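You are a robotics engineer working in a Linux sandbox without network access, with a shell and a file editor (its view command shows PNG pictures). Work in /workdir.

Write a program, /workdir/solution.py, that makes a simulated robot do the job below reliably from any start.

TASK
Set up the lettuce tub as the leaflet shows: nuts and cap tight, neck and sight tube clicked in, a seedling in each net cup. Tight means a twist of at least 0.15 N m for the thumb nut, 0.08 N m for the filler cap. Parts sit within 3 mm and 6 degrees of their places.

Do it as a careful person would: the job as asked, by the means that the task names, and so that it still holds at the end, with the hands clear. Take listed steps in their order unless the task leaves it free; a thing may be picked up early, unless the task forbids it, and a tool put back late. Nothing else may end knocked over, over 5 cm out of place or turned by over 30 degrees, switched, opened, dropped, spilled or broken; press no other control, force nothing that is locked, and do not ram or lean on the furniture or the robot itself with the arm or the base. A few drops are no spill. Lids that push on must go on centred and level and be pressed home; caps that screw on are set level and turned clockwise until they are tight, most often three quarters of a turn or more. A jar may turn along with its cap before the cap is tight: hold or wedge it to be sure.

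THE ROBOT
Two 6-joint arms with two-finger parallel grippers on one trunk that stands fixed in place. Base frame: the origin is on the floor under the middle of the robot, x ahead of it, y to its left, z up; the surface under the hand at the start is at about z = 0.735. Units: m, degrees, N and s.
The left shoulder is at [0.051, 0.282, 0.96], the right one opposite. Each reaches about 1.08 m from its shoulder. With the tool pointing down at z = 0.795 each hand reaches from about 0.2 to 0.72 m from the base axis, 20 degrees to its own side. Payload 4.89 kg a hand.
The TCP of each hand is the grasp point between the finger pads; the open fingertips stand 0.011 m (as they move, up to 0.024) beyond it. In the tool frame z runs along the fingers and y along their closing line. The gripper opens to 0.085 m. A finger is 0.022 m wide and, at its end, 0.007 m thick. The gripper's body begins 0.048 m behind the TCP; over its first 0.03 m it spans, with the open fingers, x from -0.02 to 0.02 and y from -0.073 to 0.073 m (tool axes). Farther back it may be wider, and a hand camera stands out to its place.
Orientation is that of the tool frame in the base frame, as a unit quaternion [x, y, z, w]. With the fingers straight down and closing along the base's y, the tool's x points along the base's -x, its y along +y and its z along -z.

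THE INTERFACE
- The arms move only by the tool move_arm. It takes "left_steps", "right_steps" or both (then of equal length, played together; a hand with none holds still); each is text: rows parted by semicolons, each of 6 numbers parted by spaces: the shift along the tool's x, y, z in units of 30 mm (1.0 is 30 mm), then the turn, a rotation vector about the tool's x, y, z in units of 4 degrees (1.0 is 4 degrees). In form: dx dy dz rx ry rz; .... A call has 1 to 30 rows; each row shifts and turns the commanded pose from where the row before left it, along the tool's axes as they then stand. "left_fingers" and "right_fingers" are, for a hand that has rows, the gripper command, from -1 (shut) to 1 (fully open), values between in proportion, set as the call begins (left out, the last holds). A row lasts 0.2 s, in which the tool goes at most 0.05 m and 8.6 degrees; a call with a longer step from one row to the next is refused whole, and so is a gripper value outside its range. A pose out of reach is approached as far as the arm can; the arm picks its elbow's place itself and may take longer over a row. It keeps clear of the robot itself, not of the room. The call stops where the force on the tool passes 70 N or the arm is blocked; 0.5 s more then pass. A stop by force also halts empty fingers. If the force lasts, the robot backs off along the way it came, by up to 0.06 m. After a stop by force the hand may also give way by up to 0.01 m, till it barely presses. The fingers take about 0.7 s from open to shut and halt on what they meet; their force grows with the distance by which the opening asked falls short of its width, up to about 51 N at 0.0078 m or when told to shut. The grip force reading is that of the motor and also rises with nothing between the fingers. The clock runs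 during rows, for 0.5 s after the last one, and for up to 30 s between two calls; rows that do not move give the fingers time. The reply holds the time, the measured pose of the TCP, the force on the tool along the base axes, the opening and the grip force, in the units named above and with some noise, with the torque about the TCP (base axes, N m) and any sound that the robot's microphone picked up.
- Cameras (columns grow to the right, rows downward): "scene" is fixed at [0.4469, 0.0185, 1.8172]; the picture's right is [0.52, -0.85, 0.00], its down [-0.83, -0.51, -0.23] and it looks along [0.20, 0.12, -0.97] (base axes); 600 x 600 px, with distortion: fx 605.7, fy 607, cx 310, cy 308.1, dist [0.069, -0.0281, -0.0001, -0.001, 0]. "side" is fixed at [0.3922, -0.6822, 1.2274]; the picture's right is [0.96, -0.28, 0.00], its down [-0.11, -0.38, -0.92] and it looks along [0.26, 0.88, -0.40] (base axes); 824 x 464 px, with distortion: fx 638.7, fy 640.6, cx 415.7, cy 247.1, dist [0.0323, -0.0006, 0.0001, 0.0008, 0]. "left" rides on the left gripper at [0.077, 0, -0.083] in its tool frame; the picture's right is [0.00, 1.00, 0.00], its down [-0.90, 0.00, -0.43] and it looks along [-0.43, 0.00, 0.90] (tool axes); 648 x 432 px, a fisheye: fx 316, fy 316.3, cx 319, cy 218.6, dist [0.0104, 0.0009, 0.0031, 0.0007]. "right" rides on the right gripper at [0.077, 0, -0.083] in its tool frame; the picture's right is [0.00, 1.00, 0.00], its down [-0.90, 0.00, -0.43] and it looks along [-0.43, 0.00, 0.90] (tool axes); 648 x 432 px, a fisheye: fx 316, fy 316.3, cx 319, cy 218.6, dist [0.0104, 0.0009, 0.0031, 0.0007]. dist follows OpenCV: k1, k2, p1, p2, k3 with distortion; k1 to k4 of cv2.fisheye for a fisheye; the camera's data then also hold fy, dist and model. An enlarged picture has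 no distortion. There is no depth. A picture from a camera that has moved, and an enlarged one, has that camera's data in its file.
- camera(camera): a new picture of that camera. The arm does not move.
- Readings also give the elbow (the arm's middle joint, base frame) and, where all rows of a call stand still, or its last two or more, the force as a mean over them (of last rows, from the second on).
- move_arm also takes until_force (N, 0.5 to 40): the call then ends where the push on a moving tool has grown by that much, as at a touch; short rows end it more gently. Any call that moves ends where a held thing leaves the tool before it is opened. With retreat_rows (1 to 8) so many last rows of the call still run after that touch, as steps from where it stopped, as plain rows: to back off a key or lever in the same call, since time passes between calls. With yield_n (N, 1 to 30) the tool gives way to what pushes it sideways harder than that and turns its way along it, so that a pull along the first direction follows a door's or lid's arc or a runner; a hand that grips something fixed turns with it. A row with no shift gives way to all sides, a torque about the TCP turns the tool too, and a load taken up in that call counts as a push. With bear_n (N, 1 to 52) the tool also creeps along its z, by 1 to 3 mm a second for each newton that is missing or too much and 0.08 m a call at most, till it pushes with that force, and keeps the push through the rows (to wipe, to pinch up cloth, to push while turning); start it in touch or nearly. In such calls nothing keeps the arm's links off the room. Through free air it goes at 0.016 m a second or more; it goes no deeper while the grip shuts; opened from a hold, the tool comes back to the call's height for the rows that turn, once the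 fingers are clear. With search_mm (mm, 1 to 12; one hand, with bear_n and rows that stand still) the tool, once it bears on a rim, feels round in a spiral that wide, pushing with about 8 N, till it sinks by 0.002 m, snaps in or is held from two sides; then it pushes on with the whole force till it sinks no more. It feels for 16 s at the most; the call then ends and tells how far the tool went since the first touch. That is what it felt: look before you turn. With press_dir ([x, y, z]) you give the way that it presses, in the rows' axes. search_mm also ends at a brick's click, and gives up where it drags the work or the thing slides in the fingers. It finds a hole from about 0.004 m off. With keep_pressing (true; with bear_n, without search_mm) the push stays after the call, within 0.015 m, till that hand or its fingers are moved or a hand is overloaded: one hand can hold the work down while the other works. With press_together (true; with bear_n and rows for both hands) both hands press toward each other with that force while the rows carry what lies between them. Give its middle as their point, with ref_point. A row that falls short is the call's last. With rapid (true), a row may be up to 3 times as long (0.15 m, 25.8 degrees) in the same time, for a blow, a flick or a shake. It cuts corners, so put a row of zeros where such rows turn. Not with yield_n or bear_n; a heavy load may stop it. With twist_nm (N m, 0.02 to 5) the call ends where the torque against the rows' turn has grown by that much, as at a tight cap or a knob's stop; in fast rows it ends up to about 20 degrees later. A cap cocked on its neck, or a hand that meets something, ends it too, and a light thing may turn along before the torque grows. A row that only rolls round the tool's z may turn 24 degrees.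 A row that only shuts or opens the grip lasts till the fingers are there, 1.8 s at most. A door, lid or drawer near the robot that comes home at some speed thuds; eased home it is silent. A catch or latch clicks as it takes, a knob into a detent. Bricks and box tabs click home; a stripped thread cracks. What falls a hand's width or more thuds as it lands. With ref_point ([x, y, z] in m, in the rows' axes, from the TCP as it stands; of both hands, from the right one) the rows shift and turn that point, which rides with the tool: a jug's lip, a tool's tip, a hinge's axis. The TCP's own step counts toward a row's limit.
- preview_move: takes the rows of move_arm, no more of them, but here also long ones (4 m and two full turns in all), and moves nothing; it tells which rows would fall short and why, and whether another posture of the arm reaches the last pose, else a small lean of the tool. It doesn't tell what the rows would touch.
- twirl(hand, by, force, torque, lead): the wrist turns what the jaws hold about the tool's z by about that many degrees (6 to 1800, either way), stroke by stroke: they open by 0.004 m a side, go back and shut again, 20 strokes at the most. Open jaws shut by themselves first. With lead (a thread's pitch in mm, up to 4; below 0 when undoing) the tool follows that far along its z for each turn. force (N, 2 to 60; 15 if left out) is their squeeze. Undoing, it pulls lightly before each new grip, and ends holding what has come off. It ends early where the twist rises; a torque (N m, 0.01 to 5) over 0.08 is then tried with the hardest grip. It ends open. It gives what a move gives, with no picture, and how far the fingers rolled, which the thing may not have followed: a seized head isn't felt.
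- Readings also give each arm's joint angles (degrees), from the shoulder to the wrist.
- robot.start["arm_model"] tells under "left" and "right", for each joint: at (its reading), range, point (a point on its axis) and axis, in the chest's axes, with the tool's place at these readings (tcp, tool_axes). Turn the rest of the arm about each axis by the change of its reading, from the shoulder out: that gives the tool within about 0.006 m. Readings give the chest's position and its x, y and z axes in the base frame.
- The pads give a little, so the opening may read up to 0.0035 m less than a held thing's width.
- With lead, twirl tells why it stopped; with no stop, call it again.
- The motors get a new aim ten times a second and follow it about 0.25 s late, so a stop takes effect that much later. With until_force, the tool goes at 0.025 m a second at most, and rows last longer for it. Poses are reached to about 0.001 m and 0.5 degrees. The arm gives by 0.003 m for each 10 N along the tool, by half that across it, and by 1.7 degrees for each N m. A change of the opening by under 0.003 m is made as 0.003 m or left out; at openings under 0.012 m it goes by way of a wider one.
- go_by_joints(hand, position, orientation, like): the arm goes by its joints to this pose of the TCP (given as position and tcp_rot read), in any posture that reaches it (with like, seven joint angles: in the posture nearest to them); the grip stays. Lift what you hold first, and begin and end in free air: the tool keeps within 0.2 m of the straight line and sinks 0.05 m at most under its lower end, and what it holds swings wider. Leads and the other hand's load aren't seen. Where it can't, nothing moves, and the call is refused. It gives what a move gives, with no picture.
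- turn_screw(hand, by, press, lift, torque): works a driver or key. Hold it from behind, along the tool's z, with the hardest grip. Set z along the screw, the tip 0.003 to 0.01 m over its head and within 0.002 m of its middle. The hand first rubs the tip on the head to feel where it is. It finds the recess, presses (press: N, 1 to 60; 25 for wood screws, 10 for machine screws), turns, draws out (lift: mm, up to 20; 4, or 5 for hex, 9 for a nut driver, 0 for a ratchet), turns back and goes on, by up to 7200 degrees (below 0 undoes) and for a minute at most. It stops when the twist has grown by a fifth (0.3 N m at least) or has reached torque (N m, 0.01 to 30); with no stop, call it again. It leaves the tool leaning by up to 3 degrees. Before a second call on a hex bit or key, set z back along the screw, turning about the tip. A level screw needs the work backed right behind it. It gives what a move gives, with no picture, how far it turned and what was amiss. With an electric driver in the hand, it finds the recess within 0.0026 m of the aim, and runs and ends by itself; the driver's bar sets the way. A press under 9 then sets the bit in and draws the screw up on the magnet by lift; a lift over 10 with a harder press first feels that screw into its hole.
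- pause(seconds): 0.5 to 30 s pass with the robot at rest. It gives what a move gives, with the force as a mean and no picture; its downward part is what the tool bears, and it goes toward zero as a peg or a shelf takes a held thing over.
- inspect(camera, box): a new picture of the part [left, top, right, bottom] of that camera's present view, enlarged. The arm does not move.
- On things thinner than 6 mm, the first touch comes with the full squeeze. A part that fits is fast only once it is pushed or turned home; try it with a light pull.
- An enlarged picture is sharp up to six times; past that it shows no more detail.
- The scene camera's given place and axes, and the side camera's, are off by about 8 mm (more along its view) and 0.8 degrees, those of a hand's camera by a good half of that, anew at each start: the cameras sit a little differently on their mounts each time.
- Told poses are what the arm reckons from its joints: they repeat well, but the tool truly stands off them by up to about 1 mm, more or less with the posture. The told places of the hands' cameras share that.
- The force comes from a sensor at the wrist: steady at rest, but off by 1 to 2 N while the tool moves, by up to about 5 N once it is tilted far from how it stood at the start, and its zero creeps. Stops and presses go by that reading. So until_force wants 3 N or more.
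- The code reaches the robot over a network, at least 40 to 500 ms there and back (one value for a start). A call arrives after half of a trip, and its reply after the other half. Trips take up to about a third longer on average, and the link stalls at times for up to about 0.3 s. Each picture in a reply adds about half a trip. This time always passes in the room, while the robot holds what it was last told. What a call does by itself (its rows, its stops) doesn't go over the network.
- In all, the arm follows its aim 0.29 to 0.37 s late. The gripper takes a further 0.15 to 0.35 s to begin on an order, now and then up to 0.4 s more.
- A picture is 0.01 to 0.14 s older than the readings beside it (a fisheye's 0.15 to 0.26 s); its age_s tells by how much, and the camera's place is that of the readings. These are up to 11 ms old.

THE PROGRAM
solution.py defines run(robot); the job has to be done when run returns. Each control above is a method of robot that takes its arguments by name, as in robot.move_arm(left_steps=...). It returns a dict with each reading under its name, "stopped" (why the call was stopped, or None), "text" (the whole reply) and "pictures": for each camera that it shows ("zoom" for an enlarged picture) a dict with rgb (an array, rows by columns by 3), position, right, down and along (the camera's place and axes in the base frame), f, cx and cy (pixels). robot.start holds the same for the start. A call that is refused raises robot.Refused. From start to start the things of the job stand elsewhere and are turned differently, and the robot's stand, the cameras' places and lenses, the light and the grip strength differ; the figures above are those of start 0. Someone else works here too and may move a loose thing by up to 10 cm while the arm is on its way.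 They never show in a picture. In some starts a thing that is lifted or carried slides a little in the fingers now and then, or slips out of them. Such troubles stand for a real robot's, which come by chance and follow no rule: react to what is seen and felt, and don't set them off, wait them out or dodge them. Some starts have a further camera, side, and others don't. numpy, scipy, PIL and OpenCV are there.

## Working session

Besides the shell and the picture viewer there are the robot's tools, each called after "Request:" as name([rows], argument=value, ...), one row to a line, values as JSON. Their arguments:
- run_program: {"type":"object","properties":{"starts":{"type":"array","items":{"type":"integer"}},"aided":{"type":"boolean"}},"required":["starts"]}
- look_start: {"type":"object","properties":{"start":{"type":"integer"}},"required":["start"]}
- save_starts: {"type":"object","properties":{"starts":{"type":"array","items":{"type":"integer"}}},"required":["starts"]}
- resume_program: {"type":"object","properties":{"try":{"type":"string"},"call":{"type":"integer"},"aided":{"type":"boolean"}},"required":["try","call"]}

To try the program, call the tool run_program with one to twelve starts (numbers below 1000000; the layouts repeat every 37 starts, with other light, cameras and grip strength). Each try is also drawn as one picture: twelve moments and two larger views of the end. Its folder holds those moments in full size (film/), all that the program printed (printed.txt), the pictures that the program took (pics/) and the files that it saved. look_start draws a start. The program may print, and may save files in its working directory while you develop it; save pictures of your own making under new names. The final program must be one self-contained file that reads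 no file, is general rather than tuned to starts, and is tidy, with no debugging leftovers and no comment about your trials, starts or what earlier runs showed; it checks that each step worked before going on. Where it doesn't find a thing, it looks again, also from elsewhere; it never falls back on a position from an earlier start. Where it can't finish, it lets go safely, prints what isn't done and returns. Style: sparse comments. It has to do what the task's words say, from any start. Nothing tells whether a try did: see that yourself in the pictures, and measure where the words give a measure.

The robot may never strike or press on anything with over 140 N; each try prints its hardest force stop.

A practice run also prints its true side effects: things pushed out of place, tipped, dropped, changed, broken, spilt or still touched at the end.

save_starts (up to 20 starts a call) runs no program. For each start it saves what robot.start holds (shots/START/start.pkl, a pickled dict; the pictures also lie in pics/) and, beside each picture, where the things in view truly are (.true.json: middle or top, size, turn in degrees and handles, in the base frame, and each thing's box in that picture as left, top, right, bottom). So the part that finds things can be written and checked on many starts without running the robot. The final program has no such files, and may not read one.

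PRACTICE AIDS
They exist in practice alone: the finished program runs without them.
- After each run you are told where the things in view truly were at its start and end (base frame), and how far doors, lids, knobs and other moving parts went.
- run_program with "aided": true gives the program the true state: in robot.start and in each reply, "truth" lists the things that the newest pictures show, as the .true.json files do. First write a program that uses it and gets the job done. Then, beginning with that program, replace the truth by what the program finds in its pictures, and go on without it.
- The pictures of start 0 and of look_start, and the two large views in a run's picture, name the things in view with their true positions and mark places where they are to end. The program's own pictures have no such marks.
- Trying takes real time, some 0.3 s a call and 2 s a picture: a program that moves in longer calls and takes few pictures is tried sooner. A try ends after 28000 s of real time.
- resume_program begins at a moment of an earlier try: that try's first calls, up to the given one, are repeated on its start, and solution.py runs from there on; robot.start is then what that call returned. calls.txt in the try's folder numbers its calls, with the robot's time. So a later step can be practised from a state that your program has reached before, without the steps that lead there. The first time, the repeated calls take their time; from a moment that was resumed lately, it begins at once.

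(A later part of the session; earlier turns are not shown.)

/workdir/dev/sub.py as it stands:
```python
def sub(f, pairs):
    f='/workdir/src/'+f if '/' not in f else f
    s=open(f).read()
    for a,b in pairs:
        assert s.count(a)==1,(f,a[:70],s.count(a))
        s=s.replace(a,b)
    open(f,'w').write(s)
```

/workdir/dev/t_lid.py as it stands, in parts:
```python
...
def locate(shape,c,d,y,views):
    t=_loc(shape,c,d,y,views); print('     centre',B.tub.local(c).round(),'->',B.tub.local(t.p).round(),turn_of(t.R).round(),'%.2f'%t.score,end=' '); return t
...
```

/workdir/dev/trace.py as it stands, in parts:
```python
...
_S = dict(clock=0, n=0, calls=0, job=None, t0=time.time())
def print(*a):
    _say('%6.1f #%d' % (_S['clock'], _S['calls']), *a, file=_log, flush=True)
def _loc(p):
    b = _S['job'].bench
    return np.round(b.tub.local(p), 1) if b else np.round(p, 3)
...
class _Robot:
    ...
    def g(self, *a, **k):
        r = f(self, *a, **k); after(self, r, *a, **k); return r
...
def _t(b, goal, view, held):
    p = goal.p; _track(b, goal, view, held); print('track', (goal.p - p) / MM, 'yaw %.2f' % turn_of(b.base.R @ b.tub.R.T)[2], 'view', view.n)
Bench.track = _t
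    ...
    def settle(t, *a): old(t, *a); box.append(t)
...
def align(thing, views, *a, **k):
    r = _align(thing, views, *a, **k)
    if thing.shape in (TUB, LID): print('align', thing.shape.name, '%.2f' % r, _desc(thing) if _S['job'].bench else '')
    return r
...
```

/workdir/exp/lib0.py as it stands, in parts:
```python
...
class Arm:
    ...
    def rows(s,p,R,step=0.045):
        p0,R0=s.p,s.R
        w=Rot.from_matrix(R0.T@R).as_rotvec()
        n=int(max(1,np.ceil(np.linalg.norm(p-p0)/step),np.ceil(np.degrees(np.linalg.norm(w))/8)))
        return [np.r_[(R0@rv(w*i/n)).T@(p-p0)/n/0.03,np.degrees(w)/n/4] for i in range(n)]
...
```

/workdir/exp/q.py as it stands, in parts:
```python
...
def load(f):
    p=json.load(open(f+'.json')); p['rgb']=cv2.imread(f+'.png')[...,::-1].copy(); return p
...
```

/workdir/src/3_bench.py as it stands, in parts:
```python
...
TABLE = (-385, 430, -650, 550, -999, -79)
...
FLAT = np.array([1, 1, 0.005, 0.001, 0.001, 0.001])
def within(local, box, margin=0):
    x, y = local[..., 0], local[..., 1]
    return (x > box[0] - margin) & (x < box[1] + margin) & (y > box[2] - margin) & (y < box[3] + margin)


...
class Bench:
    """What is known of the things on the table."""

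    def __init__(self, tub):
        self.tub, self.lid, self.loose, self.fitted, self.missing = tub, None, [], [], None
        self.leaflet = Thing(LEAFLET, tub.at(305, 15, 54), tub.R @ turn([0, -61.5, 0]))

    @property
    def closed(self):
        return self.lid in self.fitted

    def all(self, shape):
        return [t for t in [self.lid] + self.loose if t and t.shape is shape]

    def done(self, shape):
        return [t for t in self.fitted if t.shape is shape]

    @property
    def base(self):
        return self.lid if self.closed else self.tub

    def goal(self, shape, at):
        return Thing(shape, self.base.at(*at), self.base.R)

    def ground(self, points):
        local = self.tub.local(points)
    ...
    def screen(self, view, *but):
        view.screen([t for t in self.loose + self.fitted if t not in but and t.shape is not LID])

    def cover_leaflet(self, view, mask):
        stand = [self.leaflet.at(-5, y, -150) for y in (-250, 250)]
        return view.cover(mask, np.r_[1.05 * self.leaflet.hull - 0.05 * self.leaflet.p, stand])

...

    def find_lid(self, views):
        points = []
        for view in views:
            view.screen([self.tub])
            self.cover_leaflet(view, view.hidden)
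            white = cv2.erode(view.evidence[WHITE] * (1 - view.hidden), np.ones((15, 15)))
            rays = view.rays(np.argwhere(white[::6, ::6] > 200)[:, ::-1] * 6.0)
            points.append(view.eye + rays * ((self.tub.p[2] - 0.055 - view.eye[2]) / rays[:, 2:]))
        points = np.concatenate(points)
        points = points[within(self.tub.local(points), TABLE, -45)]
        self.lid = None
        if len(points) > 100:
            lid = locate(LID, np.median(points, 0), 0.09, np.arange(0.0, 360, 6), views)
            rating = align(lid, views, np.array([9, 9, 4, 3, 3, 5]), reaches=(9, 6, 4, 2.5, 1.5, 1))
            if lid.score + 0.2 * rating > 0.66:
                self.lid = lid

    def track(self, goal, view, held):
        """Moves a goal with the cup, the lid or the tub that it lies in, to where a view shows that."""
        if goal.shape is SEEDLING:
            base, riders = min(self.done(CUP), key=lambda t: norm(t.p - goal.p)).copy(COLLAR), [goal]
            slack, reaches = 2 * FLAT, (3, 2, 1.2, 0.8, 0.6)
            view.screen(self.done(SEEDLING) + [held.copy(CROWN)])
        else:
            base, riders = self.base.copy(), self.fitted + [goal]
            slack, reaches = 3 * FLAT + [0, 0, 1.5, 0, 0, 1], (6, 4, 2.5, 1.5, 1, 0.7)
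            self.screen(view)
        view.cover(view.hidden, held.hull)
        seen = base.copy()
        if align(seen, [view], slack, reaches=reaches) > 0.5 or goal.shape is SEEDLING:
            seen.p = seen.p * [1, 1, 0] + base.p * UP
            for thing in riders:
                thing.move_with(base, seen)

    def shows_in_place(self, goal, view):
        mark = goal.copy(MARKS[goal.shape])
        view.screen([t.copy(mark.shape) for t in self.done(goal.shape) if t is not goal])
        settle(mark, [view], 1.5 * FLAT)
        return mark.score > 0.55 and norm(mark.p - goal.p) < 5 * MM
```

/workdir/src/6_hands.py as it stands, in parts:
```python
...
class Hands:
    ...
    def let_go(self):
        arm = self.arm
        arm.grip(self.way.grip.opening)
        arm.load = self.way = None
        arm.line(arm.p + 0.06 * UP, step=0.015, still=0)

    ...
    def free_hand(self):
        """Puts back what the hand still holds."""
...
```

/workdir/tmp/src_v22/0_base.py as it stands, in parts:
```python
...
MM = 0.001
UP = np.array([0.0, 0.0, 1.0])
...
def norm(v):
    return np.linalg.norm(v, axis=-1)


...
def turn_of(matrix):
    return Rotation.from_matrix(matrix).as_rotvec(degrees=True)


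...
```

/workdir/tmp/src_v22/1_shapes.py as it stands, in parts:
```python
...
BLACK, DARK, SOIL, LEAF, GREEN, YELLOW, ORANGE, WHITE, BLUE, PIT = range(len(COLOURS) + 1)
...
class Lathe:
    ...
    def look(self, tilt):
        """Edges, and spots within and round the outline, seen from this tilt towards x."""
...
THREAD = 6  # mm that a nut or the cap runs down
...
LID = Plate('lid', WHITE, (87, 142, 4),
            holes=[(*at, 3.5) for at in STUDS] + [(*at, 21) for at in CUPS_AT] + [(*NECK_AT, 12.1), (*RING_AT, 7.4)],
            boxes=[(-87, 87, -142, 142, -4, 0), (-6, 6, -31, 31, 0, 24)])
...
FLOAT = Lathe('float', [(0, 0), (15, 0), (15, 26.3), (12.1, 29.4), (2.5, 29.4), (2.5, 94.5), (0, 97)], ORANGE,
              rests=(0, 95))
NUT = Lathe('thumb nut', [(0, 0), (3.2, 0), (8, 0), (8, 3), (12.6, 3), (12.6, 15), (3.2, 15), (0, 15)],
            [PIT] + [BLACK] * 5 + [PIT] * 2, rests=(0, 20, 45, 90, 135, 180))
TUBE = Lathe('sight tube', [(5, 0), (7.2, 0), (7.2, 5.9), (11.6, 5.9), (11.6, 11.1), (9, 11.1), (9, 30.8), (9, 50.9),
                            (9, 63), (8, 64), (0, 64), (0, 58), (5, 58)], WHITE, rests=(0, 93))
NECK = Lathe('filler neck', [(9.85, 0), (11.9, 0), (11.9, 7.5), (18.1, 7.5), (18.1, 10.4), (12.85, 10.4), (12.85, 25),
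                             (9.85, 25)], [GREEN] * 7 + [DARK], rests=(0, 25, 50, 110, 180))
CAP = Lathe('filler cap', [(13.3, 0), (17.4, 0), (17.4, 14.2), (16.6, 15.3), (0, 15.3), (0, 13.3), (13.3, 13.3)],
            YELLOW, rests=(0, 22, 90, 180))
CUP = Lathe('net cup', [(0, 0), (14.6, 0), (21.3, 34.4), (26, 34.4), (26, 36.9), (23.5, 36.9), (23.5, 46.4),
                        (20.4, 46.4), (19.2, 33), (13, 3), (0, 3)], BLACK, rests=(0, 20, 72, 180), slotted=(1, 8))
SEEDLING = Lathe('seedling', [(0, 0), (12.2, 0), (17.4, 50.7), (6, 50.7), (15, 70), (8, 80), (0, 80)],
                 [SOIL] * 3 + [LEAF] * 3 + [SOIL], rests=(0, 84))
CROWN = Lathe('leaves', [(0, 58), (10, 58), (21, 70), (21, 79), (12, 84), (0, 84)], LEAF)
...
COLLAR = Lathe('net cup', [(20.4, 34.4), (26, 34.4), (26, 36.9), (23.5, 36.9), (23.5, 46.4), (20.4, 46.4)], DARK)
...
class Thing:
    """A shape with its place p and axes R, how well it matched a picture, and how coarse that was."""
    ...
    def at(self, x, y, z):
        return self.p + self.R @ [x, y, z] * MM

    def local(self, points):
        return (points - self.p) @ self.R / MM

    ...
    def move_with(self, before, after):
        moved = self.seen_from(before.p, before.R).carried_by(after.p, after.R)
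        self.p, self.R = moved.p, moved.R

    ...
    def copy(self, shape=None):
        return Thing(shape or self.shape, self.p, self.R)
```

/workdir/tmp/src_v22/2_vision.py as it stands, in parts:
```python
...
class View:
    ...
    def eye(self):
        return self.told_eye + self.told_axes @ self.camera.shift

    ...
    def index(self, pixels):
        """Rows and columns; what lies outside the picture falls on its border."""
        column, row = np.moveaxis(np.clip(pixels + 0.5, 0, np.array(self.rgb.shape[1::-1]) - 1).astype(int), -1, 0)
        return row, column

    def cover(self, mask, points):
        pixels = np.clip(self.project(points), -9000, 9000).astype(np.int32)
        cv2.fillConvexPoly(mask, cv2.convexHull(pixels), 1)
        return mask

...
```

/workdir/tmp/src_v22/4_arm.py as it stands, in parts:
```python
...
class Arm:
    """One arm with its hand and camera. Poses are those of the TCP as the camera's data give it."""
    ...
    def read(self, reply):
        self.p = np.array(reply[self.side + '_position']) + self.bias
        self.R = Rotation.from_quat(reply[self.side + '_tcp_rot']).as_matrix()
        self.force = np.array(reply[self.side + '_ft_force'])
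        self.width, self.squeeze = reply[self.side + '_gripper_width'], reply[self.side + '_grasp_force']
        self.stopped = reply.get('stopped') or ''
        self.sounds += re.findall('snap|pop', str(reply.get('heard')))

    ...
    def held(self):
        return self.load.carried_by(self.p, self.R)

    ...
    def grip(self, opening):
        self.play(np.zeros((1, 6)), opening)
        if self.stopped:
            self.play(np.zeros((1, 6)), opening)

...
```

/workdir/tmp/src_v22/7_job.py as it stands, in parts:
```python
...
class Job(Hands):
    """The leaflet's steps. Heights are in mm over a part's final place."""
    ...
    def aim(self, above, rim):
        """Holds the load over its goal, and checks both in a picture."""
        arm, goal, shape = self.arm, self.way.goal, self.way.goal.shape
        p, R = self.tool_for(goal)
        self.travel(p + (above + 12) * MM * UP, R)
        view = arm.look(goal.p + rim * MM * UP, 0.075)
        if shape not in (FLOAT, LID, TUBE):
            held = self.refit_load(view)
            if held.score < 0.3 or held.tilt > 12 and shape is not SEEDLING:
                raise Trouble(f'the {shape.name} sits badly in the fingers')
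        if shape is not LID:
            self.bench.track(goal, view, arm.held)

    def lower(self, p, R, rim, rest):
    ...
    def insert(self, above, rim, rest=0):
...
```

```bash
cd /workdir && cat > /tmp/e5.py <<'E'
exec(open('dev/sub.py').read())
s=open('src/3_bench.py').read()
a=s.index("    def find_lid(self, views):"); b=s.index("    def shows_in_place(")
s=s[:a]+'''    def find_lid(self, views):
        """Looks for the lid on the table, and then on the tub."""
        self.lid = None
        for height, screened in ((-55, [self.tub]), (18, [])):
            points, level = [], self.tub.at(0, 0, height)[2]
            for view in views:
                view.screen(screened)
                self.cover_leaflet(view, view.hidden)
                white = cv2.erode(view.evidence[WHITE] * (1 - view.hidden), np.ones((15, 15)))
                rays = view.rays(np.argwhere(white[::6, ::6] > 200)[:, ::-1] * 6.0)
                points.append(view.eye + rays * ((level - view.eye[2]) / rays[:, 2:]))
            points = np.concatenate(points)
            points = points[within(self.tub.local(points), TABLE, -45)]
            if len(points) > 100:
                lid = locate(LID, np.median(points, 0), 0.09, np.arange(0.0, 360, 6), views)
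                if lid.score < 0.7 or not screened:
                    settle(lid, views, np.array([5, 5, 12, 8, 8, 3]))
                rating = align(lid, views, np.array([9, 9, 4, 3, 3, 5]), reaches=(9, 6, 4, 2.5, 1.5, 1))
                if lid.score + 0.2 * rating > 0.66:
                    self.lid = lid
                    return

    def track(self, goal, view, held):
        """Moves a goal with the cup or the lid that it lies in, to where a view shows that."""
        if goal.shape is SEEDLING:
            base, riders = min(self.done(CUP), key=lambda t: norm(t.p - goal.p)).copy(COLLAR), [goal]
            slack, reaches = 2 * FLAT, (3, 2, 1.2, 0.8, 0.6)
            view.screen(self.done(SEEDLING) + [held.copy(CROWN)])
        else:
            base, riders = self.lid.copy(), self.fitted + [goal]
            slack, reaches = 3 * FLAT + [0, 0, 1.5, 0, 0, 1], (6, 4, 2.5, 1.5, 1, 0.7)
            self.screen(view)
        view.cover(view.hidden, held.hull)
        seen = base.copy()
        if align(seen, [view], slack, reaches=reaches) > 0.5 or goal.shape is SEEDLING:
            seen.p = seen.p * [1, 1, 0] + base.p * UP
            for thing in riders:
                thing.move_with(base, seen)

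'''+s[b:]
open('src/3_bench.py','w').write(s)
sub('3_bench.py',[('''    @property
    def base(self):
        return self.lid if self.closed else self.tub

    def goal(self, shape, at):
        return Thing(shape, self.base.at(*at), self.base.R)
''','''    def goal(self, shape, at):
        base = self.lid if self.closed else self.tub
        return Thing(shape, base.at(*at), base.R)
''')])
sub('7_job.py',[('''        """Holds the load over its goal, and checks both in a picture."""''','''        """Holds the load over its goal and, once the lid is on, checks both in a picture."""'''),
('''        view = arm.look(goal.p + rim * MM * UP, 0.075)
        if shape not in (FLOAT, LID, TUBE):
''','''        if not self.bench.closed:
            return
        view = arm.look(goal.p + rim * MM * UP, 0.075)
        if shape is not TUBE:
'''),
('''        if shape is not LID:
            self.bench.track(goal, view, arm.held)
''','''        self.bench.track(goal, view, arm.held)
''')])
sub('dev/trace.py',[("turn_of(b.base.R @ b.tub.R.T)","turn_of(b.lid.R @ b.tub.R.T)")])
E
python3 /tmp/e5.py; cat > dev/x_drop.py <<'E'

# ======== experiment: lets parts fall on their way, and does not screw ========
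_D = dict(rng=None, todo=None)
_play = Arm.play
def _p(arm, rows, opening=None, **o):
    j = _S['job']
    if _D['rng'] is None:
        _D['rng'] = g = np.random.default_rng(int(abs(arm.robot.start['left_position'][0]) * 1e4 + abs(arm.robot.start['right_position'][1]) * 1e7))
        _D['todo'] = {FLOAT: [0] * (g.random() < .5), LID: [0] * (g.random() < .7), NUT: [g.integers(2)], TUBE: [0] * (g.random() < .6), NECK: [0], CAP: [0], CUP: [g.integers(6)], SEEDLING: [g.integers(3), 3 + g.integers(3)]}
    s = arm.load and arm.load.shape
    if s and o.get('rapid') and len(rows) > 8 and j.way.goal.p[2] > j.bench.tub.p[2] - 0.07 and len(j.bench.done(s)) in _D['todo'][s]:
        _D['todo'][s].remove(len(j.bench.done(s))); k = int(_D['rng'].integers(3, len(rows) - 1))
        _play(arm, rows[:k], None, **o); _play(arm, np.zeros((3, 6)), arm.width + 0.012)
        print('DROPPED', s.name, k, len(rows), _loc(arm.held.middle)); arm.grip(j.way.grip.ask); arm.stopped = 'dropped: the held thing left the tool'
        return
    _play(arm, rows, opening, **o)
Arm.play = _p
def _so(self, rim, pitch, torque): self.insert(rim, rim, THREAD); self.let_go()
Job.screw_on = _so
_fit = Job.fit
def _f(self, shape, at, *a):
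    try: _fit(self, shape, at, *a)
    except Trouble as t:
        print('FAILED', shape.name, t)
        if shape is LID: raise
        with suppress(Trouble): self.free_hand()
        if shape is CUP: self.bench.fitted.append(self.bench.goal(shape, at))
Job.fit = _f
E
./build.sh dev/trace.py dev/x_drop.py; python3 dev/t_lid.py 020_start1 020_start2 019_start7 2>&1 | tail -12
```

```text
1752 solution.py
020_start1
     centre [  1. 272. -55.] -> [ 43. 281. -55.] [-0.  0. 90.] 0.74 q 0.17 [ 41.7 280.1 -52.9] [-1.3 -0.4 89.5]
     centre [-21. 282. -55.] -> [ 43. 278. -55.] [ -0.  -0. -90.] 0.65 q 0.10 [ 43.  278.1 -45. ] [ -2.8  -5.8 -91.5]
     centre [ 21. 271. -55.] -> [ 46. 277. -55.] [ 0.  0. 90.] 0.84 q 1.10 [ 43.4 281.9 -53.6] [-0.2  0.1 89.3]
     centre [ -3. 277. -55.] -> [ 37. 281. -55.] [-0.  0. 89.] 0.97 q 0.96 [ 41. 280. -53.] [ 0.6  0.3 89.4]
020_start2
     centre [ -1. 271. -55.] -> [ 43. 281. -55.] [-0. -0. 91.] 0.74 q 0.44 [ 42.8 280.1 -53.5] [-0.7 -0.1 89.7]
019_start7
     centre [  3. 273. -55.] -> [ 46. 281. -55.] [ 0.  0. 91.] 0.89 q 0.27 [ 47.4 280.7 -52.8] [-0.  -0.2 90.4]
```

```bash
cd /workdir && ls && wc -l src/*.py && cat build.sh && cat dev/x_drop.py && cat dev/trace.py
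```

```text
__pycache__
build.sh
dev
exp
pics
runs
sh.sh
shots
solution.py
src
start0
tmp
tools_sheet.py
   68 src/0_base.py
  280 src/1_shapes.py
  226 src/2_vision.py
  277 src/3_bench.py
  138 src/4_arm.py
  106 src/5_plan.py
  348 src/6_hands.py
  193 src/7_job.py
 1636 total
#!/bin/bash
# build.sh [dev tails...]
cd /workdir; cat src/*.py "$@" > solution.py; python3 -m py_compile solution.py && wc -l solution.py

# ======== experiment: lets parts fall on their way, and does not screw ========
_D = dict(rng=None, todo=None)
_play = Arm.play
def _p(arm, rows, opening=None, **o):
    j = _S['job']
    if _D['rng'] is None:
        _D['rng'] = g = np.random.default_rng(int(abs(arm.robot.start['left_position'][0]) * 1e4 + abs(arm.robot.start['right_position'][1]) * 1e7))
        _D['todo'] = {FLOAT: [0] * (g.random() < .5), LID: [0] * (g.random() < .7), NUT: [g.integers(2)], TUBE: [0] * (g.random() < .6), NECK: [0], CAP: [0], CUP: [g.integers(6)], SEEDLING: [g.integers(3), 3 + g.integers(3)]}
    s = arm.load and arm.load.shape
    if s and o.get('rapid') and len(rows) > 8 and j.way.goal.p[2] > j.bench.tub.p[2] - 0.07 and len(j.bench.done(s)) in _D['todo'][s]:
        _D['todo'][s].remove(len(j.bench.done(s))); k = int(_D['rng'].integers(3, len(rows) - 1))
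        _play(arm, rows[:k], None, **o); _play(arm, np.zeros((3, 6)), arm.width + 0.012)
        print('DROPPED', s.name, k, len(rows), _loc(arm.held.middle)); arm.grip(j.way.grip.ask); arm.stopped = 'dropped: the held thing left the tool'
        return
    _play(arm, rows, opening, **o)
Arm.play = _p
def _so(self, rim, pitch, torque): self.insert(rim, rim, THREAD); self.let_go()
Job.screw_on = _so
_fit = Job.fit
def _f(self, shape, at, *a):
    try: _fit(self, shape, at, *a)
    except Trouble as t:
        print('FAILED', shape.name, t)
        if shape is LID: raise
        with suppress(Trouble): self.free_hand()
        if shape is CUP: self.bench.fitted.append(self.bench.goal(shape, at))
Job.fit = _f


# ======== development tail: logging only ========
import builtins, pickle, time, traceback, os
np.set_printoptions(precision=2, suppress=True, linewidth=200)
_log = open('log.txt', 'w'); _say = builtins.print
_S = dict(clock=0, n=0, calls=0, job=None, t0=time.time())
def print(*a):
    _say('%6.1f #%d' % (_S['clock'], _S['calls']), *a, file=_log, flush=True)
def _loc(p):
    b = _S['job'].bench
    return np.round(b.tub.local(p), 1) if b else np.round(p, 3)
def _desc(t):
    return '%s@%s t%.0f s%.2f' % (t.shape.name.split()[-1], _loc(t.p), t.tilt, t.score) if t else 'None'
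class _Robot:
    def __init__(s, robot): s.robot, s.start, s.Refused = robot, robot.start, robot.Refused
    def __getattr__(s, name):
        def call(**kw):
            r = getattr(s.robot, name)(**kw); _S['calls'] += 1; _S['clock'] = r.get('clock', _S['clock']); _S['reply'] = r
            if name != 'inspect':
                side = kw.get('hand') or ('left' if 'left_steps' in kw else 'right')
                extra = [l[:260] for l in r['text'].split('\n') if l.strip() and not l.startswith(('stops so far', 'stopped', 'heard', 'left_', 'right_', 'chest', 'clock', 'left joints', 'right joints'))]
                extra += ['HEARD %r' % r.get('heard')] * ('heard' in r)
                opts = {k.split('_')[-1] if 'fing' in k else k: (round(v, 2) if isinstance(v, float) else v) for k, v in kw.items() if 'steps' not in k and k not in ('rapid', 'hand')}
                _say('        #%d' % _S['calls'], name[:4], side[0], kw.get(side + '_steps', '').count(';') + 1, opts or '', _loc(np.array(r[side + '_position']) + getattr(_S['job'], side).bias),
                     'F', np.round(r[side + '_ft_force']), 'w%.1f g%.1f' % (r[side + '_gripper_width'] * 1000, r[side + '_grasp_force']), (r['stopped'] or '')[:75], *extra, file=_log, flush=True)
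            return r
        return call
def _wrap(cls, name, after):
    f = getattr(cls, name)
    def g(self, *a, **k):
        r = f(self, *a, **k); after(self, r, *a, **k); return r
    setattr(cls, name, g)
def _state():
    j = _S['job']; b = j.bench; f = lambda t: t and (t.shape.name, t.p, t.R, t.score, t.grain)
    return dict(cams={a.side: (a.camera.shift, a.camera.twist, a.camera.cast, a.bias, f(a.load)) for a in j.arms}, arm=j.arm.side,
                bench=b and dict(tub=f(b.tub), lid=f(b.lid), leaflet=f(b.leaflet), loose=[f(t) for t in b.loose], fitted=[f(t) for t in b.fitted]))
def _looked(arm, view, centre, half):
    pic = dict(_S['reply']['pictures']['zoom']); pic['rgb'] = cv2.imencode('.jpg', pic['rgb'], [cv2.IMWRITE_JPEG_QUALITY, 96, cv2.IMWRITE_JPEG_SAMPLING_FACTOR, cv2.IMWRITE_JPEG_SAMPLING_FACTOR_444])[1]
    _S['n'] += 1; view.n = _S['n']
    with open('views.pkl', 'ab') as f: pickle.dump(dict(n=_S['n'], call=_S['calls'], pic=pic, side=arm.side, w=arm.width, state=_state(), centre=centre, truth=_S['reply'].get('truth')), f)
    _say('        #%d view %d bias' % (_S['calls'], _S['n']), arm.bias / MM, turn_of(arm.R.T @ view.tool_R), file=_log, flush=True)
_wrap(Arm, 'look', _looked)
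_wrap(Hands, 'calibrate', lambda j, r: print('cal', j.arm.side, r.p, turn_of(r.R), j.arm.camera.shift / MM, turn_of(j.arm.camera.twist)))
_wrap(Hands, 'survey', lambda j, r: print('survey', _desc(j.bench.lid), _desc(j.bench.leaflet), *[_desc(t) for t in j.bench.loose]))
_wrap(Hands, 'examine', lambda j, r, t: print('examine', _desc(t), '->', _desc(r), [v.n for v in j.views]))
_track = Bench.track
def _t(b, goal, view, held):
    p = goal.p; _track(b, goal, view, held); print('track', (goal.p - p) / MM, 'yaw %.2f' % turn_of(b.lid.R @ b.tub.R.T)[2], 'view', view.n)
Bench.track = _t
_confirm = Bench.confirm
def _c(b, t, v, e):
    p = t.middle
    try: _confirm(b, t, v, e)
    finally: print('confirm', _desc(t), (t.middle - p) / MM, 'shows %.2f' % v.shows(t))
Bench.confirm = _c
def _load(j, r, v):
    h = j.arm.held; print('load', _desc(r), (r.middle - h.middle) @ j.arm.R / MM, turn_of(r.R @ h.R.T) @ j.arm.R, 'shows %.2f' % v.shows(r), 'view', v.n)
_wrap(Hands, 'refit_load', _load)
_sip = Bench.shows_in_place
def _s(b, goal, view):
    global settle
    old, box = settle, []
    def settle(t, *a): old(t, *a); box.append(t)
    try: r = _sip(b, goal, view)
    finally: settle = old
    print('inplace', _desc(box[0]), (box[0].p - goal.p) / MM, r, 'view', view.n); return r
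Bench.shows_in_place = _s
_align = align
def align(thing, views, *a, **k):
    r = _align(thing, views, *a, **k)
    if thing.shape in (TUB, LID): print('align', thing.shape.name, '%.2f' % r, _desc(thing) if _S['job'].bench else '')
    return r
def _adj(arm, r, p, R): _say('        adjusted', (arm.p - p) / MM, turn_of(arm.R @ R.T), file=_log, flush=True)
_wrap(Arm, 'adjust', _adj)
_plan = plan
def plan(bench, arms, thing, goals, without=(), **k):
    t0 = time.process_time(); w = _plan(bench, arms, thing, goals, without, **k)
    if thing in bench.loose or thing is bench.lid: print('plan', _desc(thing), len(without), '->', w and '%s lean %d width %.0f open %.0f lack %.1f cost %.1f %s' % (w.arm.side, w.grip.lean, w.grip.width / MM, w.grip.opening / MM, w.grip.lack / MM, w.cost, _desc(w.goal)), '%.1fs' % (time.process_time() - t0))
    return w
_init = Job.__init__
def _i(self, robot): _S['job'] = self; _init(self, robot)
Job.__init__ = _i
_run = run
def run(robot):
    try: _run(_Robot(robot))
    except Exception: print(traceback.format_exc()); _say('CRASH')
    print('end: real %.0f s, cpu %.0f s' % (time.time() - _S['t0'], time.process_time()))
```

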